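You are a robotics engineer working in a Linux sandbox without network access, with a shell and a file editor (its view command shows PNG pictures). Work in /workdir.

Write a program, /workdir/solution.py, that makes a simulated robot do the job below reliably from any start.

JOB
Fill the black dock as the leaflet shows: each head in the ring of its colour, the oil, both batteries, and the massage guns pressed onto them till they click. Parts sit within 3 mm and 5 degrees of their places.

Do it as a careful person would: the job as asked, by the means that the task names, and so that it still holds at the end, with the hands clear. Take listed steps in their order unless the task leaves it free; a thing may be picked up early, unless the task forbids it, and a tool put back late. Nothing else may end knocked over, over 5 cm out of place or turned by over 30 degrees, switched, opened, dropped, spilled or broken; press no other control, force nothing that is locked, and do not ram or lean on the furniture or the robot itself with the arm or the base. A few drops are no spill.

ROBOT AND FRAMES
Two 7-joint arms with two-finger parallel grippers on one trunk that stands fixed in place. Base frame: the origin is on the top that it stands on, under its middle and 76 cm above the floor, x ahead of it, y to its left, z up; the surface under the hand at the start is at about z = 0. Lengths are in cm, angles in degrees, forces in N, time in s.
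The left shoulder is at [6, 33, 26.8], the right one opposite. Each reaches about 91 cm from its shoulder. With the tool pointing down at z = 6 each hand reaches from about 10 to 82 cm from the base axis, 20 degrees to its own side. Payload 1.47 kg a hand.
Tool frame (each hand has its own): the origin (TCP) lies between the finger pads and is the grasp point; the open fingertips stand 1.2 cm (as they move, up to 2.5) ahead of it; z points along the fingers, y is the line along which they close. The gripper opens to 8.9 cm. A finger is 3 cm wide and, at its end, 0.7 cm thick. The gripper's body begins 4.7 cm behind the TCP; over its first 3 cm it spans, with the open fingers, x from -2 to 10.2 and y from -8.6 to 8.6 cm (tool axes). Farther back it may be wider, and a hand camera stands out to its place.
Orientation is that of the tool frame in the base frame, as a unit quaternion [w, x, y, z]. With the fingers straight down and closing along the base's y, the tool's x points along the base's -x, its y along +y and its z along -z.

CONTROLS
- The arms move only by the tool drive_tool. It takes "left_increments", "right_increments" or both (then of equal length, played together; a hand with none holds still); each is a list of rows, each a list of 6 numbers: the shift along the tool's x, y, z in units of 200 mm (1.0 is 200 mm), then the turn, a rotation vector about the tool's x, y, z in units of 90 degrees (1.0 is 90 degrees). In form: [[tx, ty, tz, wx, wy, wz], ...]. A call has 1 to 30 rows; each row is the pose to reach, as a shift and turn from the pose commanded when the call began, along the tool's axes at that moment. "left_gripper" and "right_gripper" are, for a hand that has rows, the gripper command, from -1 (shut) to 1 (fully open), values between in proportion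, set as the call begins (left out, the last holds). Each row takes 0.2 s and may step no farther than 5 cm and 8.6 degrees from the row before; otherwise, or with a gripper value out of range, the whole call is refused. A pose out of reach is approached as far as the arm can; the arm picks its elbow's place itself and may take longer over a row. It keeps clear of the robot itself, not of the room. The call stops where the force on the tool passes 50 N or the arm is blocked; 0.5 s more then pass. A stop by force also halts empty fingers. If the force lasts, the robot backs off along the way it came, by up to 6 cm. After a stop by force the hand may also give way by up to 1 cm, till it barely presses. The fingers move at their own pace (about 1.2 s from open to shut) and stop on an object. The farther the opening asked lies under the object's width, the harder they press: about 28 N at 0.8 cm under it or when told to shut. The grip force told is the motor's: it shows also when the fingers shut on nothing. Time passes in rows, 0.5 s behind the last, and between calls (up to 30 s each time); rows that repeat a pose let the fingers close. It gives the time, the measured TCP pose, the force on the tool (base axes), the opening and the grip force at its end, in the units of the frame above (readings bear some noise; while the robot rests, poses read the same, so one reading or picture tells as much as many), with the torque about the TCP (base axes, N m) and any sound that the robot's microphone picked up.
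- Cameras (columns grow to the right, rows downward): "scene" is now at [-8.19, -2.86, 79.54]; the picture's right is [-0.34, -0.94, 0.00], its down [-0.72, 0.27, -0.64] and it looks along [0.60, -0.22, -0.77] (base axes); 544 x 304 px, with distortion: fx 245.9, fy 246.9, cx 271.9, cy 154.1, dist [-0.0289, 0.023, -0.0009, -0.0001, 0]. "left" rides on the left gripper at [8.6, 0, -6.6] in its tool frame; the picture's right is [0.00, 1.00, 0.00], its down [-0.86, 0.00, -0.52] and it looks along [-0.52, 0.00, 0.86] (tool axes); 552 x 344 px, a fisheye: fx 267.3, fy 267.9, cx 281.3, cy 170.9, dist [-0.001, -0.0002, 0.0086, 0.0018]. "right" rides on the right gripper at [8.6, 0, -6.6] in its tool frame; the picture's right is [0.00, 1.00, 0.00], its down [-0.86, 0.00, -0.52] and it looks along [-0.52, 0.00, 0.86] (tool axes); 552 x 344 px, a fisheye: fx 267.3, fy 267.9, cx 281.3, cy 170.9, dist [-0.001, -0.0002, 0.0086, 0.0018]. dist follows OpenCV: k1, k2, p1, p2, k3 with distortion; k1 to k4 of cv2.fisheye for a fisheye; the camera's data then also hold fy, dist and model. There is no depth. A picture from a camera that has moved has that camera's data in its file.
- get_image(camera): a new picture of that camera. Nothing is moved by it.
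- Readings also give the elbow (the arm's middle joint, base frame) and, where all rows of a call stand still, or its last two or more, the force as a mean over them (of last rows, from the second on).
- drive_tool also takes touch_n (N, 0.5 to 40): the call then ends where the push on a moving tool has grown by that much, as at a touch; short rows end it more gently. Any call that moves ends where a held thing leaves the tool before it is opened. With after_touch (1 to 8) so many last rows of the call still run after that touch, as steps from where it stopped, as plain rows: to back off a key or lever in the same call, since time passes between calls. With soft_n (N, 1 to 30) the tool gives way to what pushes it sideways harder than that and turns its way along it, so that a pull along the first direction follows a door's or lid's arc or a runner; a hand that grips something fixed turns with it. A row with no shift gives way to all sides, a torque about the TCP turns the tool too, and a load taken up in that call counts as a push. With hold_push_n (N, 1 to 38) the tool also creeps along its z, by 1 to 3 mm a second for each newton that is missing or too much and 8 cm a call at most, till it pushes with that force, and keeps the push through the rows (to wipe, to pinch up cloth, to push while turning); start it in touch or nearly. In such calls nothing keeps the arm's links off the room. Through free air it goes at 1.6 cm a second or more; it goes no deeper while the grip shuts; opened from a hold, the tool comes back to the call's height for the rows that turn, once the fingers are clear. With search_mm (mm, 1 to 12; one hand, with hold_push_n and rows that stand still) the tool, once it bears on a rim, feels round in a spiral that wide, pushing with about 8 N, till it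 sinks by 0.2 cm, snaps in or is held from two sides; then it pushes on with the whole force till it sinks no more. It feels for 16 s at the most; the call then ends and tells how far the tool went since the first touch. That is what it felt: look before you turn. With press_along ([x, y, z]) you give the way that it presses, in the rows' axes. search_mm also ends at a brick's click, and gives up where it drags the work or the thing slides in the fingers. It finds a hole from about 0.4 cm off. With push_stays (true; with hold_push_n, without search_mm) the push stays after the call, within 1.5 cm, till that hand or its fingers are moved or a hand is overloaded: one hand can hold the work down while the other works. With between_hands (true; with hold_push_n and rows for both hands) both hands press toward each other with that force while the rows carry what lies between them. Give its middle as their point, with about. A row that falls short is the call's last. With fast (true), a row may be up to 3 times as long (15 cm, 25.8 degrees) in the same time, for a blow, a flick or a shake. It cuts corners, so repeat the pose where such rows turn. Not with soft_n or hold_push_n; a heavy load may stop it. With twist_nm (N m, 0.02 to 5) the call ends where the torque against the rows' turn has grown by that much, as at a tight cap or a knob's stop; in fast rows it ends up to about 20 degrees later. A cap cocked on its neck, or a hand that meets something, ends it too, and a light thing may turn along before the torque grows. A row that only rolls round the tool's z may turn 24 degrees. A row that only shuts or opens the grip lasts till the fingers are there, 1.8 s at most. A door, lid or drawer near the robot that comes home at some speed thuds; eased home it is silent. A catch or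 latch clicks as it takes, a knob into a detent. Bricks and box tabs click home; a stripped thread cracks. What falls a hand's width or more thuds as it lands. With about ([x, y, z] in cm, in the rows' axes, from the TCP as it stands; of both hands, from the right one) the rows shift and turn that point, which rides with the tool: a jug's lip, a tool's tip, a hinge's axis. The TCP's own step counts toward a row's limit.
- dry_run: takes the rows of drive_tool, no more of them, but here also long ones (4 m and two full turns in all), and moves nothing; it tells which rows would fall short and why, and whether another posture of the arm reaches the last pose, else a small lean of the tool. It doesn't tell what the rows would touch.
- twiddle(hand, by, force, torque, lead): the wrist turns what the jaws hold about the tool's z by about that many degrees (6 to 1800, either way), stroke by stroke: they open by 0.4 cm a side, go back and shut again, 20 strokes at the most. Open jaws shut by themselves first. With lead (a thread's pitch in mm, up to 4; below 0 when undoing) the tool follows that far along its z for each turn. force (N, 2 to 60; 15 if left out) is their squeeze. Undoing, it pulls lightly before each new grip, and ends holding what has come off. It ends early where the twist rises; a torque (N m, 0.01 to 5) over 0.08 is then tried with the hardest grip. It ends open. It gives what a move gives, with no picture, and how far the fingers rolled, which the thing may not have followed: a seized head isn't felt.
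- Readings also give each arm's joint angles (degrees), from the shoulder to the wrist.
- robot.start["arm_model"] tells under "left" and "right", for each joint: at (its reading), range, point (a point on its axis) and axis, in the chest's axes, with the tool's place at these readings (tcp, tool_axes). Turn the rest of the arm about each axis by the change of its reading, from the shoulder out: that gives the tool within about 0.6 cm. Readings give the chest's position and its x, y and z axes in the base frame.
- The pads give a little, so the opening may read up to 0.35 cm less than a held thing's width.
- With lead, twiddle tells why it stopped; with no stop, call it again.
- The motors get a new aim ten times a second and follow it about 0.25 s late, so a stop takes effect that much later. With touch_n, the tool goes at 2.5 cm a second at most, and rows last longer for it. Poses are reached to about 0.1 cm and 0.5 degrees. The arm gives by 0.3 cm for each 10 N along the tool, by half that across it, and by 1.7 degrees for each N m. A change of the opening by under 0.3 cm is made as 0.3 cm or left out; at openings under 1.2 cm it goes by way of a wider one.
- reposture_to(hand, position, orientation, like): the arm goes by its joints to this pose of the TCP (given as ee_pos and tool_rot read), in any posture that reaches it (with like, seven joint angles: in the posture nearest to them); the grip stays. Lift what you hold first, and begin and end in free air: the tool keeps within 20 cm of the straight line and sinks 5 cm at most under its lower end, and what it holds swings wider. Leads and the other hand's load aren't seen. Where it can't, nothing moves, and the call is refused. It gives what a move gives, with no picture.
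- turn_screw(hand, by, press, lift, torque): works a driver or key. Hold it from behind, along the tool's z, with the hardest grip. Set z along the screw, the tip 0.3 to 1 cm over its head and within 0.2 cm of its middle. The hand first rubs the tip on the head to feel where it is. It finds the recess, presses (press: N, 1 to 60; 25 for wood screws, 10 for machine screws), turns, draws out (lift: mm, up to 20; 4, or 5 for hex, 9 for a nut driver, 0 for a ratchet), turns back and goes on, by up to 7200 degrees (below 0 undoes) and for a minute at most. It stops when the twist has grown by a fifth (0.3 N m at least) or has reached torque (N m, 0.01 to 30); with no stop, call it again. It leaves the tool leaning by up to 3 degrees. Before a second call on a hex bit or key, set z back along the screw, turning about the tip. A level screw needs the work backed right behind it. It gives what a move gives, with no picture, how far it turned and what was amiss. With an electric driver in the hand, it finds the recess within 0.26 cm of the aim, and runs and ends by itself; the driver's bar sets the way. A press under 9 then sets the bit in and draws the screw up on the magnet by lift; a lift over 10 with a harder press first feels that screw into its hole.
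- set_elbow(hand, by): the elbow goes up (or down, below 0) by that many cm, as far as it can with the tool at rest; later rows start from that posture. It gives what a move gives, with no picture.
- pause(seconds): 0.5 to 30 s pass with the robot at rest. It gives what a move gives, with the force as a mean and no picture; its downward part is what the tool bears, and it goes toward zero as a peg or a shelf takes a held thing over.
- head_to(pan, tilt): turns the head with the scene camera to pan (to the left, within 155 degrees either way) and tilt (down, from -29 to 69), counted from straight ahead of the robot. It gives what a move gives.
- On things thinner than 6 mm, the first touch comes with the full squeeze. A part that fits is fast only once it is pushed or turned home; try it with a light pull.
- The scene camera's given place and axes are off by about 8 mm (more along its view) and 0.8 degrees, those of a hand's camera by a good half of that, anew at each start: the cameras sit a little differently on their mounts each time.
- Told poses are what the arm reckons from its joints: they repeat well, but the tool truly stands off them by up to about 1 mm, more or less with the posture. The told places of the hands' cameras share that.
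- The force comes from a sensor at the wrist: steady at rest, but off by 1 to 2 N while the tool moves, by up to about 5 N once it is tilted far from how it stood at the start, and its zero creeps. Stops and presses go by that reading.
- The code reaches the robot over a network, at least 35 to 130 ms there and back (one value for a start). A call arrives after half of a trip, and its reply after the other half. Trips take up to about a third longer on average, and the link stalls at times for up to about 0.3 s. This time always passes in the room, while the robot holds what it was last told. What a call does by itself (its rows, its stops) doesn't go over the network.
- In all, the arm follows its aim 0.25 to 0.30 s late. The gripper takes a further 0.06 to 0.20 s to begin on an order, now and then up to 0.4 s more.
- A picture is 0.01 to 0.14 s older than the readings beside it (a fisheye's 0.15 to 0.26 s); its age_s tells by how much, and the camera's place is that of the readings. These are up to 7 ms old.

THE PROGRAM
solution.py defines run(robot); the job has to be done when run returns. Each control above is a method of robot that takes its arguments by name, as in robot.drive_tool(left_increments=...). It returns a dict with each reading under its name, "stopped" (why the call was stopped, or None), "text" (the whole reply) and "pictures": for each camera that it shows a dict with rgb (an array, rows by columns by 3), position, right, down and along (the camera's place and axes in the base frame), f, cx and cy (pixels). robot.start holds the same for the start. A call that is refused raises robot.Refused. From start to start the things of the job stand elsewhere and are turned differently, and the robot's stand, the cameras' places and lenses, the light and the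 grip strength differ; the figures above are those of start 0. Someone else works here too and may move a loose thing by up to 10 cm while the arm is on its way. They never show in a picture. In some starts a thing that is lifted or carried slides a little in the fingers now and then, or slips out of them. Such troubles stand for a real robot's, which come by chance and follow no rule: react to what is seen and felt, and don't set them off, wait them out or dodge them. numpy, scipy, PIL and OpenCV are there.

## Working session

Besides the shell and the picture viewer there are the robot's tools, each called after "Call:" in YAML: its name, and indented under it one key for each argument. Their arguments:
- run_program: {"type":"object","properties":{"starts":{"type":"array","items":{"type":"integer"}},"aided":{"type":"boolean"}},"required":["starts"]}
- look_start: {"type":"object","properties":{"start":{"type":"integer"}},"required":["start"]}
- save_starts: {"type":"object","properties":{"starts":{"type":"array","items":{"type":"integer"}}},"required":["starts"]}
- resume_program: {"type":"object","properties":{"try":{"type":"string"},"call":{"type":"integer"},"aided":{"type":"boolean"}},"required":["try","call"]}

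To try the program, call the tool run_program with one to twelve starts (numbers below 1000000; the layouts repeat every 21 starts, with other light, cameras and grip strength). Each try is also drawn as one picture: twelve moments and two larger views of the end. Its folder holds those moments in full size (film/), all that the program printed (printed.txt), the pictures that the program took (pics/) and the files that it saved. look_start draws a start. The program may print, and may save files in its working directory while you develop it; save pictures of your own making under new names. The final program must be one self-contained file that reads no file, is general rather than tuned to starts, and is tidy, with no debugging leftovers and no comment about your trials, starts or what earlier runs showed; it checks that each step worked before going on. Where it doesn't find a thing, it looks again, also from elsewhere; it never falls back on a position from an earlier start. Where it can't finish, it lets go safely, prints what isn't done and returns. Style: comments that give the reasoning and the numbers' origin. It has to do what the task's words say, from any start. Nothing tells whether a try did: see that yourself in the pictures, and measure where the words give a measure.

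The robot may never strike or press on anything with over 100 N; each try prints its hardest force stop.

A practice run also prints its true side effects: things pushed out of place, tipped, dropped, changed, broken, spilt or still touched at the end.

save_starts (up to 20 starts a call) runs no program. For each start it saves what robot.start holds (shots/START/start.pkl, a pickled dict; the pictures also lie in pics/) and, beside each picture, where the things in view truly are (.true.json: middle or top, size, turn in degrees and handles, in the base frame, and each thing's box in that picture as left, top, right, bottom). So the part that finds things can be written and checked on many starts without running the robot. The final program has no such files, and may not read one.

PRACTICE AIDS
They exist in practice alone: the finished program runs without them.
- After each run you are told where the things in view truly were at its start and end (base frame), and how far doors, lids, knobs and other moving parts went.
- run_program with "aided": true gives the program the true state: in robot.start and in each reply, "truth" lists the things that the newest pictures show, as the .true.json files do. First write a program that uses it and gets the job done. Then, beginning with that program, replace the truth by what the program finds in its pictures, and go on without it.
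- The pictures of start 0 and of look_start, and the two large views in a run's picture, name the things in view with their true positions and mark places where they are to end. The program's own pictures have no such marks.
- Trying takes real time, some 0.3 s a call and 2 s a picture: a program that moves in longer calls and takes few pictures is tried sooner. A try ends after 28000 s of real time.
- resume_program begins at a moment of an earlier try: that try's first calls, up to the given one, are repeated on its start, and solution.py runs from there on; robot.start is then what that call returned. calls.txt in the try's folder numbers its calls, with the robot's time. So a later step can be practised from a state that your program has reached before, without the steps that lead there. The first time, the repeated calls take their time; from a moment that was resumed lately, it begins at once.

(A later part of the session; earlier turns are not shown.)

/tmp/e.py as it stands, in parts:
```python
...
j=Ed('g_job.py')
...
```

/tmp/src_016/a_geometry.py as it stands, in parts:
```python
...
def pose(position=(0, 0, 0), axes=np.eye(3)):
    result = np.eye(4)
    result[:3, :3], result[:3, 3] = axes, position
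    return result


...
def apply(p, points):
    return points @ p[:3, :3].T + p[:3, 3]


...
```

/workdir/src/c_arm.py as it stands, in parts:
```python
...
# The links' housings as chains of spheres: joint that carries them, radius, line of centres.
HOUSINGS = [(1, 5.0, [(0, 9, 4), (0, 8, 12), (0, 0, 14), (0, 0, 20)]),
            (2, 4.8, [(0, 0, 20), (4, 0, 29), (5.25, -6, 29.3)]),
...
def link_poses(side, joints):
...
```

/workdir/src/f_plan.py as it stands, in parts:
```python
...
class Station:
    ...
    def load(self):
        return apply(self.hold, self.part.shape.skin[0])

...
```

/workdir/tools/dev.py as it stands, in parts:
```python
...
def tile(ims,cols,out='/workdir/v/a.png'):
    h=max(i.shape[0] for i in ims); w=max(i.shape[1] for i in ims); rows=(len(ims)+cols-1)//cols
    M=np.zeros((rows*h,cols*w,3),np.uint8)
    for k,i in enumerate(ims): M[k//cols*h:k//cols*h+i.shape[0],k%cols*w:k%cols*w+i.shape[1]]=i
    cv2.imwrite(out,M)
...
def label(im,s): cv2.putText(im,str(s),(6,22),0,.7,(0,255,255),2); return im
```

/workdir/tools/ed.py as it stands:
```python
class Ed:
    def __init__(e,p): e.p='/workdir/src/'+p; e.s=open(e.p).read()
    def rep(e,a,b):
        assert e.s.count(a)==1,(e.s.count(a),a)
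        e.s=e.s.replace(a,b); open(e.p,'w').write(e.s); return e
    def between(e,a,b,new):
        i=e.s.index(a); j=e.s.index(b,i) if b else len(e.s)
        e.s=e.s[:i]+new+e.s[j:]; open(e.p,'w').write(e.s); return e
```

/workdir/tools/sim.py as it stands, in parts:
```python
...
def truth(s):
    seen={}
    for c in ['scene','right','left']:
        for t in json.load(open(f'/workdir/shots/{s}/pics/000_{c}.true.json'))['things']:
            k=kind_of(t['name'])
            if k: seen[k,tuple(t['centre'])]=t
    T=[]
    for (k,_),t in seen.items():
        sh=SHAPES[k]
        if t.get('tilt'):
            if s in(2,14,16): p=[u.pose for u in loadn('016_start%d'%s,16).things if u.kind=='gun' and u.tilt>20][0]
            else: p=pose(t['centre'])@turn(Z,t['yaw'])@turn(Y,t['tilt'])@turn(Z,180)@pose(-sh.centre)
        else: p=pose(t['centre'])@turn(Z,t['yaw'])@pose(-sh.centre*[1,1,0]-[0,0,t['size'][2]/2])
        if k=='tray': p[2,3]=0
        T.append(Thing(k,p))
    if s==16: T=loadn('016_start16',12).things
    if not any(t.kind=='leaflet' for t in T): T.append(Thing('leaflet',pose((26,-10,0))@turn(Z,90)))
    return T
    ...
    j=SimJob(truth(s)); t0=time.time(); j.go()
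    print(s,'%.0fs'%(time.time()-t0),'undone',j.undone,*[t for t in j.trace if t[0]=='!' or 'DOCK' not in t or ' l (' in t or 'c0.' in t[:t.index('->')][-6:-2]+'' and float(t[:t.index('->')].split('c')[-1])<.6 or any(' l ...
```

View /workdir/v/a.png

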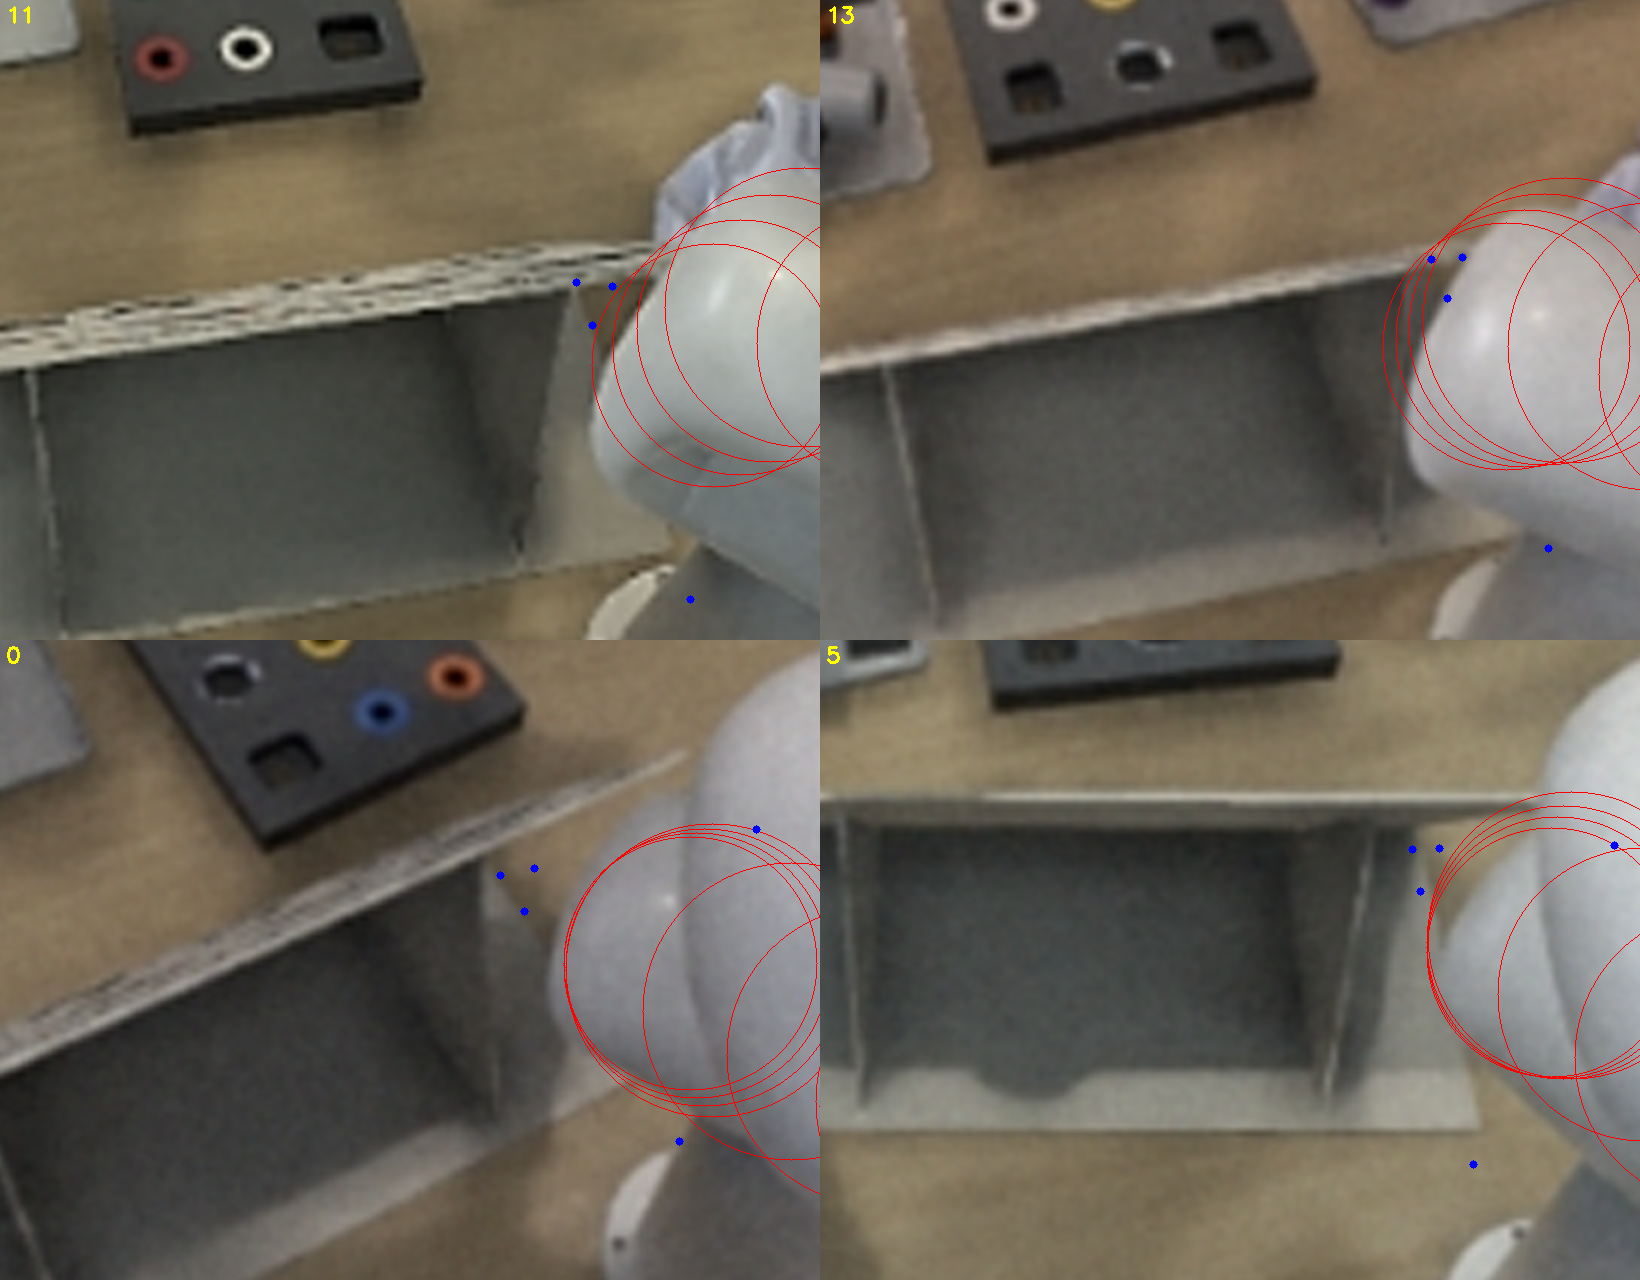

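```bash
cd /workdir; cat > /tmp/a.py <<'E'
exec(open('/workdir/tools/sim.py').read().split("if __name__")[0])
ims=[]
for s in (11,13,1,2,3,4,8,9,12):
    st=pickle.load(open(f'/workdir/shots/{s}/start.pkl','rb')); p=st['pictures']['scene']; S=5
    R=np.array([p[k] for k in('right','down','along')]); K=np.array([[p['f'],0,p['cx']],[0,p['fy'],p['cy']],[0,0,1]])
    pr=lambda P:(cv2.projectPoints((np.reshape(P,(-1,3))-p['position'])@R.T,np.zeros(3),np.zeros(3),K,np.array(p['dist'],float))[0][:,0]+.5)*S
    im=cv2.resize(p['rgb'][:,:,::-1],None,fx=S,fy=S,interpolation=cv2.INTER_CUBIC); q=np.array(st['right_joint angles']); print(q)
    Lk=link_poses('right',q)[1]; a=np.radians(np.arange(0,360,10))
    for y,col in((12,(0,0,255)),(-5,(0,200,0))):
        cv2.polylines(im,[pr(apply(Lk,np.c_[4.7*np.cos(a),0*a+y,4.7*np.sin(a)])).astype(np.int32)],True,col,1)
    cv2.polylines(im,[pr(np.c_[6+6.3*np.cos(a),-33+6.3*np.sin(a),0*a+.5]).astype(np.int32)],True,(255,0,255),1)
    L=[t for t in truth(s) if t.kind=='leaflet'][0]; L.pose=L.pose@pose((0,-1.7,0))
    for sol in L.shape.solids[:2]:
        for u in pr(apply(L.pose,sol.corners)): cv2.circle(im,tuple(u.astype(int)),4,(255,0,0),-1)
    im=cv2.copyMakeBorder(im,0,300,0,0,0)
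    c=pr([10,-28,24])[0].astype(int); ims.append(label(im[max(c[1]-230,0):c[1]+220,c[0]-300:c[0]+250].copy(),s))
tile(ims,3)
E
OMP_NUM_THREADS=1 python /tmp/a.py
```

```text
[-42.3 -10.6  22.  121.3   4.2  68.6 157.8]
[-43.  -20.6  12.3 127.5   4.5  72.8 147.3]
[-59.9  -9.8  39.9 108.4   6.4  79.2 158.4]
[-57.2 -25.6  34.7 128.   14.8  74.  150.6]
[-63.6 -15.6  43.5 112.4  10.9  79.3 156.8]
[-30.5 -17.5 -27.4 115.2  -7.9  80.6 124.5]
[-43.4 -18.2  25.2 129.3   8.3  67.5 157.4]
[-61.4 -15.1  -1.3 121.9  -0.4  73.3 117.4]
[-69.8 -21.8  44.1 121.2  15.6  75.4 148.1]
```

View /workdir/v/a.png

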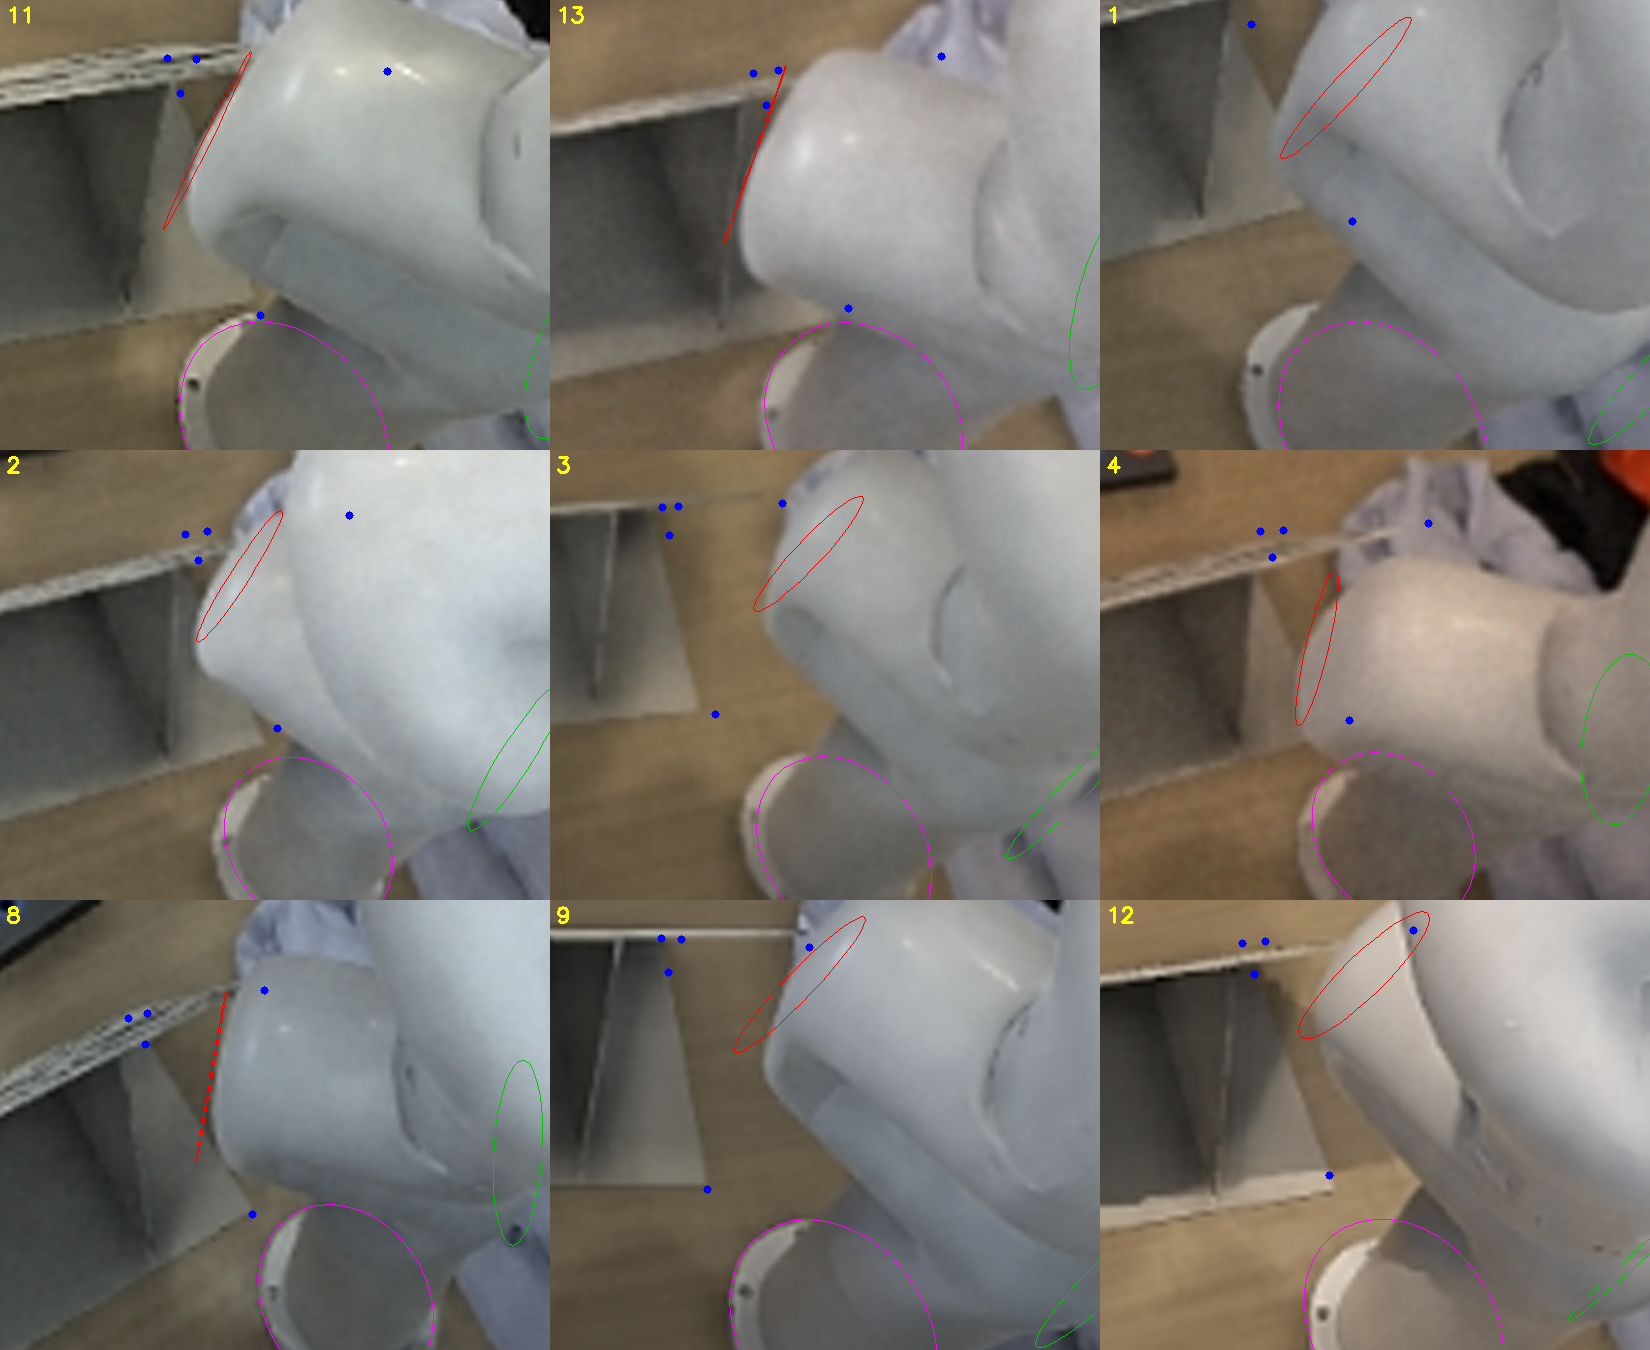

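```bash
cd /workdir; python - <<'E'
exec(open('/workdir/tools/ed.py').read())
s=open('tools/sim.py').read()
s=s.replace("        if k=='tray': p[2,3]=0\n","        if k=='tray': p[2,3]=0\n        if k=='leaflet': p=p@pose((0,-1.7,0))\n")
s=s.replace("print(s,'%.0fs'%(time.time()-t0),'undone',j.undone,*[","print('%d %.0fs undone %s'%(s,time.time()-t0,j.undone),*[")
open('tools/sim.py','w').write(s)
Ed('c_arm.py').rep("HOUSINGS = [(1, 5.0, [(0, 9, 4), (0, 8, 12), (0, 0, 14), (0, 0, 20)]),","""# The shoulder, 5 cm in radius, passes so close over the leaflet in plain reaching that the error
# of seeing would bar it, so only its core is counted.
HOUSINGS = [(1, 3.0, [(0, 8, 0), (0, 8, 11), (0, 0, 14), (0, 0, 20)]),""")
E
export OMP_NUM_THREADS=1; (timeout 570 python tools/sim.py 0 1 2 3 4 5 6 7 8 9 10 > /tmp/o1 2>&1 &) ; timeout 570 python tools/sim.py 11 12 13 14 15 16 17 18 19 20 > /tmp/o2 2>&1; sleep 15; cat /tmp/o1 /tmp/o2
```

```text
0 16s undone []
    gun r (53,3) y-86 l0 c1.6 -> stand(42,0) y-150 l0 c2.9 q[18. -5. 50.]
1 16s undone []
    cushion r (66,-53) y152 l15^ c0.2 -> DOCK(56,-14) y-159 l15^ c0.9 q[20. -9. 26.]
    flat r (63,18) y-145 l30^ c1.2 -> DOCK(60,-22) y156 l30^ c0.6 q[-15. -47.  19.]
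2 19s undone []
    gun r (55,2) y-175 l2 c0.6 -> lay(45,-42) y-120 l0 c1.8 q[-13.   1.  36.]
    gun r (46,-42) y60 l45^ c1.4 -> DOCK(54,-11) y-94 l45v c0.6 q[ 14. -38.  98.]
3 13s undone []
    gun r (57,7) y-88 l0 c2.0 -> stand(46,-28) y180 l0 c2.9 q[-10.  -1.  46.]
    fork l (64,5) y118 l15^ c2.6 -> stand(46,-20) y120 l15^ c2.5 q[12. -8. 37.]
4 12s undone []
    fork r (64,10) y-158 l15^ c0.2 -> DOCK(48,-19) y-91 l15^ c0.9 q[28. 21. 41.]
    flat r (67,16) y180 l30^ c0.3 -> DOCK(55,-25) y149 l30^ c0.9 q[-12. -53.  23.]
5 10s undone []
    fork r (66,2) y170 l15^ c0.3 -> DOCK(60,-34) y175 l15^ c0.9 q[-0. -2. 27.]
6 14s undone []
    flat r (63,17) y-142 l30^ c1.2 -> DOCK(63,-20) y150 l30^ c0.6 q[-20. -38.  24.]
    gun r (54,5) y-30 l32^ c0.1 -> DOCK(50,-11) y-90 l60v c0.6 q[-27. -25.  96.]
7 14s undone []
    fork r (67,9) y-81 l45^ c0.4 -> stand(49,-1) y-120 l45^ c2.9 q[ 18. 108.  14.]
    flat r (67,16) y180 l30^ c0.3 -> DOCK(63,-19) y-135 l30^ c0.9 q[24. 31. 17.]
8 12s undone []
11 16s undone []
    cushion r (66,-49) y-152 l15^ c0.5 -> DOCK(49,-18) y-167 l15^ c0.9 q[17. -5. 21.]
12 10s undone []
13 9s undone []
    gun r (51,-1) y-26 l47^ c0.2 -> DOCK(51,-16) y-94 l45v c0.6 q[-19. -25.  84.]
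14 12s undone []
    gun r (59,4) y-119 l12^ c0.1 -> lay(40,10) y-60 l15^ c1.9 q[19. 11. 40.]
    gun r (41,9) y-60 l30^ c1.1 -> DOCK(52,-12) y-94 l60v c0.7 q[ -8. -34. 104.]
15 14s undone []
    gun r (57,10) y-94 l0 c1.6 -> stand(46,-44) y150 l0 c2.9 q[-3. -0. 47.]
    flat r (66,16) y-154 l30^ c1.2 -> DOCK(61,-20) y153 l30^ c0.6 q[-23. -38.  21.]
16 20s undone []
    flat r (66,17) y-149 l30^ c1.2 -> DOCK(69,-19) y155 l30^ c0.6 q[-22. -24.  23.]
    gun r (55,7) y160 l2 c0.5 -> lay(44,-3) y150 l0 c1.6 q[-1.  0. 41.]
    gun r (45,-4) y-30 l30^ c1.1 -> DOCK(55,-12) y-85 l60v c0.7 q[ -1. -43. 101.]
17 10s undone []
18 9s undone []
19 11s undone []
    fork r (65,-1) y-76 l15^ c0.1 -> DOCK(58,-33) y179 l15^ c0.9 q[-15.   5.  26.]
20 16s undone []
    flat r (67,17) y-105 l30^ c0.2 -> DOCK(53,-22) y159 l30^ c0.9 q[-28. -55.  19.]
    battery r (56,19) y-0 l45v c0.3 -> stand(46,-2) y-90 l45v c1.6 q[ 14. -34.  96.]
```

```bash
cd /workdir; ls; wc -l src/*.py; cat tools/build.sh; cat src/a_geometry.py src/b_shapes.py
```

```text
__pycache__
pics
runs
shots
solution.py
src
start0
tools
v
  139 src/a_geometry.py
  204 src/b_shapes.py
  304 src/c_arm.py
  409 src/d_vision.py
  174 src/e_world.py
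  162 src/f_plan.py
  386 src/g_job.py
 1778 total
cd /workdir
if [ "$1" = final ]; then cat src/[a-z]_*.py > solution.py; else cat src/[a-z]_*.py tools/wrap.py > solution.py; fi
python -m py_compile solution.py && python -m pyflakes solution.py 2>/dev/null | head; wc -l solution.py
import collections
import contextlib
import copy
import functools
import heapq
import itertools

import cv2
import numpy as np
from scipy.spatial import ConvexHull, cKDTree
from scipy.spatial.transform import Rotation

# ---------------------------------------------------------------------------------------------
# Geometry. Lengths are in cm, angles in degrees, poses are 4 x 4 matrices.
# ---------------------------------------------------------------------------------------------

X, Y, Z = np.eye(3)


def unit(v):
    return v / (np.linalg.norm(v, axis=-1, keepdims=True) + 1e-12)


def pose(position=(0, 0, 0), axes=np.eye(3)):
    result = np.eye(4)
    result[:3, :3], result[:3, 3] = axes, position
    return result


def turn(axis, degrees):
    return pose(axes=Rotation.from_rotvec(axis * np.radians(degrees)).as_matrix())


def inverse(p):
    return pose(-p[:3, 3] @ p[:3, :3], p[:3, :3].T)


def apply(p, points):
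    return points @ p[:3, :3].T + p[:3, 3]


def apply_all(poses, point):
    return poses[:, :3, :3] @ point + poses[:, :3, 3]


def spin(p):
    """A pose's turn as a rotation vector, in radians."""
    return Rotation.from_matrix(p[:3, :3]).as_rotvec()


def angle_between(a, b):
    return np.degrees(np.arccos(np.clip(unit(a) @ unit(b), -1, 1)))


def heading(v):
    return np.degrees(np.arctan2(v[1], v[0]))


def wrap(degrees, period=360):
    return (degrees + period / 2) % period - period / 2


def gap(a, b):
    """The distance and the angle between two poses."""
    cosine = (np.trace(a[:3, :3].T @ b[:3, :3]) - 1) / 2
    return np.linalg.norm(a[:3, 3] - b[:3, 3]), np.degrees(np.arccos(np.clip(cosine, -1, 1)))


class Solid:
    """A convex piece of one colour, kept as its corners and as the planes of its faces."""

    def __init__(self, colour, corners):
        hull = ConvexHull(corners)
        self.colour = colour
        self.corners = hull.points[hull.vertices]
        self.triangles = hull.points[hull.simplices]
        self.normals = hull.equations[:, :3]
        self.planes = np.unique(hull.equations.round(4), axis=0)
        self.centre = (self.corners.min(0) + self.corners.max(0)) / 2
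        self.radius = np.linalg.norm(self.corners - self.centre, axis=1).max()

    def distance(self, points):
        """How far points lie outside (below 0: inside); off a corner it errs on the near side."""
        return (points @ self.planes[:, :3].T + self.planes[:, 3]).max(1)

    def entry(self, eye, rays):
        """How far from the eye each ray enters the piece (inf: it passes by)."""
        depth = np.full(len(rays), np.inf)
        to_centre = self.centre - eye
        near = np.flatnonzero(to_centre @ to_centre - (rays @ to_centre) ** 2 < self.radius ** 2)
        if len(near):
            slope = rays[near] @ self.planes[:, :3].T + 1e-12
            reach = -(self.planes[:, :3] @ eye + self.planes[:, 3]) / slope
            first = np.where(slope < 0, reach, 0).max(1)
            last = np.where(slope > 0, reach, np.inf).min(1)
            depth[near] = np.where(first < last, first, np.inf)
        return depth

    def sample(self, spacing):
        """Points about that far apart on the surface, and their normals."""
        points, normals = [], []
        for (a, b, c), normal in zip(self.triangles, self.normals):
            count = int(max(np.linalg.norm(b - a), np.linalg.norm(c - a)) / spacing * 2) + 2
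            u, v = (np.mgrid[:count, :count].reshape(2, -1, 1) + 0.3) / count
            points.append((a + u * (b - a) + v * (c - a))[(u + v)[:, 0] < 1])
            normals.append(np.tile(normal, (len(points[-1]), 1)))
        points, normals = np.vstack(points), np.vstack(normals)
        cells = np.c_[np.floor(points / spacing), np.round(0.8 * normals)]
        keep = np.unique(cells, axis=0, return_index=True)[1]
        return points[keep], normals[keep]


def section(z, width, depth, corner=None):
    """A level outline about the z axis: an ellipse, or a rectangle with rounded corners."""
    a = np.radians(np.arange(28) * 360 / 28 + 180 / 28)
    c, s = np.cos(a), np.sin(a)
    if corner is None:
        return np.c_[width / 2 * c, depth / 2 * s, np.full(28, z)] * [1.004, 1.004, 1]
    return np.c_[np.sign(c) * (width / 2 - corner) + corner * c,
                 np.sign(s) * (depth / 2 - corner) + corner * s, np.full(28, z)]


def loft(colour, sections, at=np.eye(4)):
    return Solid(colour, apply(at, np.vstack([section(*s) for s in sections])))


def lathe(colour, profile, at=np.eye(4)):
    """A turned piece from (height, radius) pairs."""
    return loft(colour, [(z, 2 * r, 2 * r) for z, r in profile], at)


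def egg(z, radius, half_height, start=-80):
    """The profile of an ellipsoid, from the latitude start to its top."""
    a = np.radians(np.linspace(start, 84, 10))
    return list(zip(z + half_height * np.sin(a), radius * np.cos(a)))


def block(colour, xs, ys, zs):
    return Solid(colour, np.array(list(itertools.product(xs, ys, zs)), float))


# ---------------------------------------------------------------------------------------------
# The things of the job, as measured from pictures and by touch. Each has its origin under its
# middle (a gun: under its handle) and its z upward when it stands as it does in the dock.
# ---------------------------------------------------------------------------------------------

class Shape:
    """Convex pieces, and points spread evenly over their outer surface.

    key: the colour by which it is sought. period: the turn about z after which it looks the
    same (0: it is round). rests: the ways it can lie besides standing, as turns from upright.
    yaws: the turns at which it is sought, if not all.
    """

    def __init__(self, solids, key=None, period=360, rests=(), spacing=0.4, yaws=None):
        self.solids, self.key, self.period, self.yaws = solids, key, period, yaws
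        self.rests = [np.eye(4)] + [turn(*rest) for rest in rests]
        self.corners = np.vstack([solid.corners for solid in solids])
        self.centre = (self.corners.min(0) + self.corners.max(0)) / 2
        self.radius = np.linalg.norm(self.corners - self.centre, axis=1).max()
        self.height = self.corners[:, 2].max()
        self.spacing = spacing

    def skin(self):
        """Points on the outer surface, their normals and their colours."""
        points, normals, colours = [], [], []
        for solid in self.solids:
            p, n = solid.sample(self.spacing)
            bare = np.ones(len(p), bool)
            for other in self.solids:
                if other is not solid:
                    bare &= other.distance(p + 0.01 * n) > 0
            points.append(p[bare])
            normals.append(n[bare])
            colours += [solid.colour] * bare.sum()
        return np.vstack(points), np.vstack(normals), np.array(colours)

    def marks(self):
        """Some 200 points of the skin. Small patches and the key colour count for more."""
        colours = self.skin[2]
        groups = [np.flatnonzero(colours == colour) for colour in sorted(set(colours) - {''})]
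        shares = np.array([len(group) ** 0.5 for group in groups])
        key = sorted(set(colours) - {''}).index(self.key)
        shares[key] = max(shares[key], 0.4 * shares.sum())
        draw = np.random.default_rng(0)
        keep = np.hstack([draw.permutation(group)[:int(200 * share / shares.sum())]
                          for group, share in zip(groups, shares)])
        return [values[keep] for values in self.skin]

    def halo(self):
        """Some 200 points outside the shape's hull, at various distances, and their normals."""
        hull = Solid('', np.vstack([solid.corners for solid in self.solids if solid.colour]))
        points, normals = hull.sample(self.spacing)
        flanks = 1 + 9 * (abs(normals[:, 2]) < 0.7)     # they make the outline as seen from above
        keep = np.random.default_rng(0).choice(len(points), 200, p=flanks / flanks.sum())
        away = np.linspace(0.5, 4, 200)[:, None] * self.spacing
        return points[keep] + away * normals[keep], normals[keep]


def head(colour, crown, period=0, rests=((Y, 90), (Y, 180))):
    """All heads share a black stem and a collar of their own colour."""
    stem = lathe('black', [(0, 0.55), (0.2, 0.7), (2.2, 0.7)])
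    collar = lathe(colour, [(2.2, 1.1), (3.0, 1.1)])
    return Shape([stem, collar] + crown, colour, period, rests)


def rod(colour, start, end, radius):
    sphere = lathe(colour, egg(0, radius, radius)).corners
    return Solid(colour, np.r_[sphere + start, sphere + end])


def fork_crown():
    crown = [rod('blue', (-1.05, 0, 3.43), (1.05, 0, 3.43), 0.61)]
    for side in (-1, 1):
        crown += [rod('blue', (side * 1.05, 0, 3.43), (side * 1.41, 0, 4.0), 0.61),
                  rod('blue', (side * 1.41, 0, 4.0), (side * 1.41, 0, 5.7), 0.62),
                  lathe('blue', egg(5.74, 0.77, 0.77), pose((side * 1.41, 0, 0)))]
    return crown


BARREL_HEIGHT = 8.6
BARREL = pose((0, 0, BARREL_HEIGHT)) @ turn(X, 90)      # its z runs toward the nose, the gun's -y
BATTERY_SHOULDER = 5.5

SHAPES = {
    'cushion': head('white', [
        lathe('white', [(3.0, 1.3), (3.35, 1.73), (3.95, 1.73), (4.25, 1.4)]),
        lathe('white', [(4.15, 1.4), (4.45, 1.75), (5.15, 1.75), (5.45, 1.4)]),
        lathe('white', [(5.35, 1.4), (5.65, 1.69), (5.88, 1.69), (6.1, 1.47)])]),
    'wedge': head('yellow', [loft('yellow', [(2.9, 2.1, 2.1), (4.0, 3.65, 2.27), (5.3, 4.07, 1.25),
                                             (6.37, 4.24, 0.5, 0.15)])], 180, [(X, 88)]),
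    'fork': head('blue', fork_crown(), 180, [(X, 95)]),
    'bullet': head('red', [lathe('red', egg(4.1, 1.2, 2.74, -24))], rests=[(Y, 90)]),
    'flat': head('green', [lathe('green', [(3.0, 1.1), (3.55, 1.88), (4.86, 1.88), (5.17, 1.73)])]),
    'ball': head('orange', [lathe('orange', egg(4.8, 2.09, 2.09, -62) + egg(4.8, 2.09, 2.09, -54))],
                 rests=[(Y, 72)]),
    'oil': Shape([lathe('purple', [(0, 1.6), (0.1, 1.7), (2.55, 1.7)]),
                  lathe('white', [(2.55, 1.7), (7.1, 1.7)]),
                  lathe('purple', [(7.1, 1.7), (7.5, 1.66), (8.2, 1.38), (8.4, 0.8)]),
                  lathe('white', [(8.4, 1.05), (9.95, 1.05)])], 'purple', 0, [(Y, 90)]),
    'battery': Shape([loft('teal', [(0, 3.4, 4.0, 0.85), (BATTERY_SHOULDER, 3.4, 4.0, 0.85)]),
                      loft('black', [(BATTERY_SHOULDER, 2.18, 2.76, 0.4), (7.0, 2.18, 2.76, 0.4),
                                     (7.2, 2.0, 2.56, 0.4)]),
                      block('', (-0.7, 0.7), (-0.8, 0.8), (7.2, 7.22))], 'teal', 180, [(X, 90), (Y, 90)]),
    'gun': Shape([loft('black', [(0, 3.42, 4.06, 0.95), (4.3, 3.28, 3.7, 0.95)]),
                  loft('black', [(4.3, 3.28, 3.7, 0.95), (7.6, 3.42, 4.06, 0.95)]),
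                  lathe('grey', [(-5.2, 2.4), (-5.1, 2.5), (1.25, 2.5)], BARREL),
                  lathe('teal', [(1.25, 2.5), (1.7, 2.5)], BARREL),
                  lathe('grey', [(1.7, 2.5), (3.1, 2.5), (4.05, 2.17), (4.75, 1.47)], BARREL),
                  lathe('steel', [(4.75, 1.02), (6.15, 1.02)], BARREL),
                  lathe('black', [(-5.23, 1.5), (-5.2, 1.5)], BARREL)],
                 'teal', 360, [(Y, 90), (Y, -90), (X, -90)], 0.5),
}

# The dock's places in the leaflet's order. All holes end 0.8 cm over the table. In these poses
# the fork and the wedge lie along their row and the guns' noses point at the heads.
DOCK_TOP = 2.8
HOLE_FLOOR = 0.8
RINGS = {'cushion': (7.5, -1.4), 'wedge': (0, -1.4), 'fork': (-7.5, -1.4),
         'bullet': (7.5, -7.2), 'flat': (0, -7.2), 'ball': (-7.5, -7.2)}
WELL = (0, 6.0)
POCKETS = [(7.5, 6.0), (-7.5, 6.0)]
PLACES = ([(kind, pose((*xy, HOLE_FLOOR))) for kind, xy in [*RINGS.items(), ('oil', WELL)]]
          + [('battery', pose((*xy, HOLE_FLOOR))) for xy in POCKETS]
          + [('gun', pose((*xy, HOLE_FLOOR + BATTERY_SHOULDER))) for xy in POCKETS])


def dock_solids():
    """The slab, with rings and holes laid on it as thin discs. A blank colour may look any way."""
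    solids = [block('slate', (-11.8, 11.8), (-10, 10), (0, DOCK_TOP))]
    rings = [(SHAPES[kind].key, xy, 1.68, 1.0) for kind, xy in RINGS.items()]
    for colour, xy, outer, inner in rings + [('', WELL, 2.1, 1.85)]:
        at = pose((*xy, DOCK_TOP))
        solids += [lathe(colour, [(0, outer), (0.02, outer)], at),
                   lathe('black', [(0, inner), (0.04, inner)], at)]
    return solids + [loft('', [(0, 4.1, 4.7, 1), (0.02, 4.1, 4.7, 1)], pose((*xy, DOCK_TOP)))
                     for xy in POCKETS]


def tray_solids():
    """The floor, a peg for a gun, three sockets for heads on the side far from the robot, the rim."""
    solids = [loft('tray', [(0, 27.2, 17.7, 1.2), (0.4, 27.2, 17.7, 1.2)]),
              block('tray', (-2.1, 2.1), (3, 5), (0, 1.9))]
    solids += [lathe('tray', [(0, 1.15), (1.9, 1.15)], pose((x, -4.7, 0))) for x in (-8, 0, 8)]
    for side in (-1, 1):
        solids += [block('tray', (-12.8, 12.8), (side * 8.4, side * 8.85), (0, 1.3)),
                   block('tray', (side * 13.15, side * 13.6), (-8.1, 8.1), (0, 1.3))]
    return solids


def leaflet_solids():
    """A board that leans back on a strut. It is told by how its foot stands out against the table."""
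    board = [Solid(colour, np.array([(x, y, z) for x in (-21, 21) for y, z in outline]))
             for colour, outline in (('paper', ((-9.65, 0), (-6.7, 5), (-6.7, 0))),
                                     ('', ((-6.7, 0), (-6.7, 5), (6.2, 26.5), (9.65, 0))))]
    return board + [block('table', (-23, 23), (-12.5, -8), (0, 0.02)),
                    block('', (-24, 24), (-13.5, -7), (0, 0.01))]


SHAPES['dock'] = Shape(dock_solids(), 'slate', spacing=0.6)
SHAPES['tray'] = Shape(tray_solids(), 'tray', 180, spacing=0.8)
SHAPES['leaflet'] = Shape(leaflet_solids(), 'paper', spacing=1.0, yaws=range(50, 131, 5))     # it faces the work


class Thing:
    def __init__(self, kind, where, shape=None):
        self.kind, self.pose, self.shape = kind, where, shape or SHAPES[kind]
        self.riders = []            # the things that go along when this one is moved

    def move_to(self, where):
        for rider in self.riders:
            rider.pose = where @ inverse(self.pose) @ rider.pose
        self.pose = where

    @property
    def centre(self):
        return apply(self.pose, self.shape.centre)

    @property
    def tilt(self):
        return angle_between(self.pose[:3, 2], Z)

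    @property
    def points(self):
        return apply(self.pose, self.shape.skin[0])

    def distance(self, points):
        local = apply(inverse(self.pose), points)
        return np.min([solid.distance(local) for solid in self.shape.solids], axis=0)


def floor_under(points, scene):
    """The height of what a part would stand on at these points."""
    floors = np.zeros(len(points))
    for thing in scene:
        if thing.kind in ('tray', 'dock'):
            base = thing.shape.solids[0]
            inside = base.distance(apply(inverse(thing.pose), points) * (1, 1, 0) + base.centre) < 0
            floors[inside] = base.corners[:, 2].max()
    return floors
```

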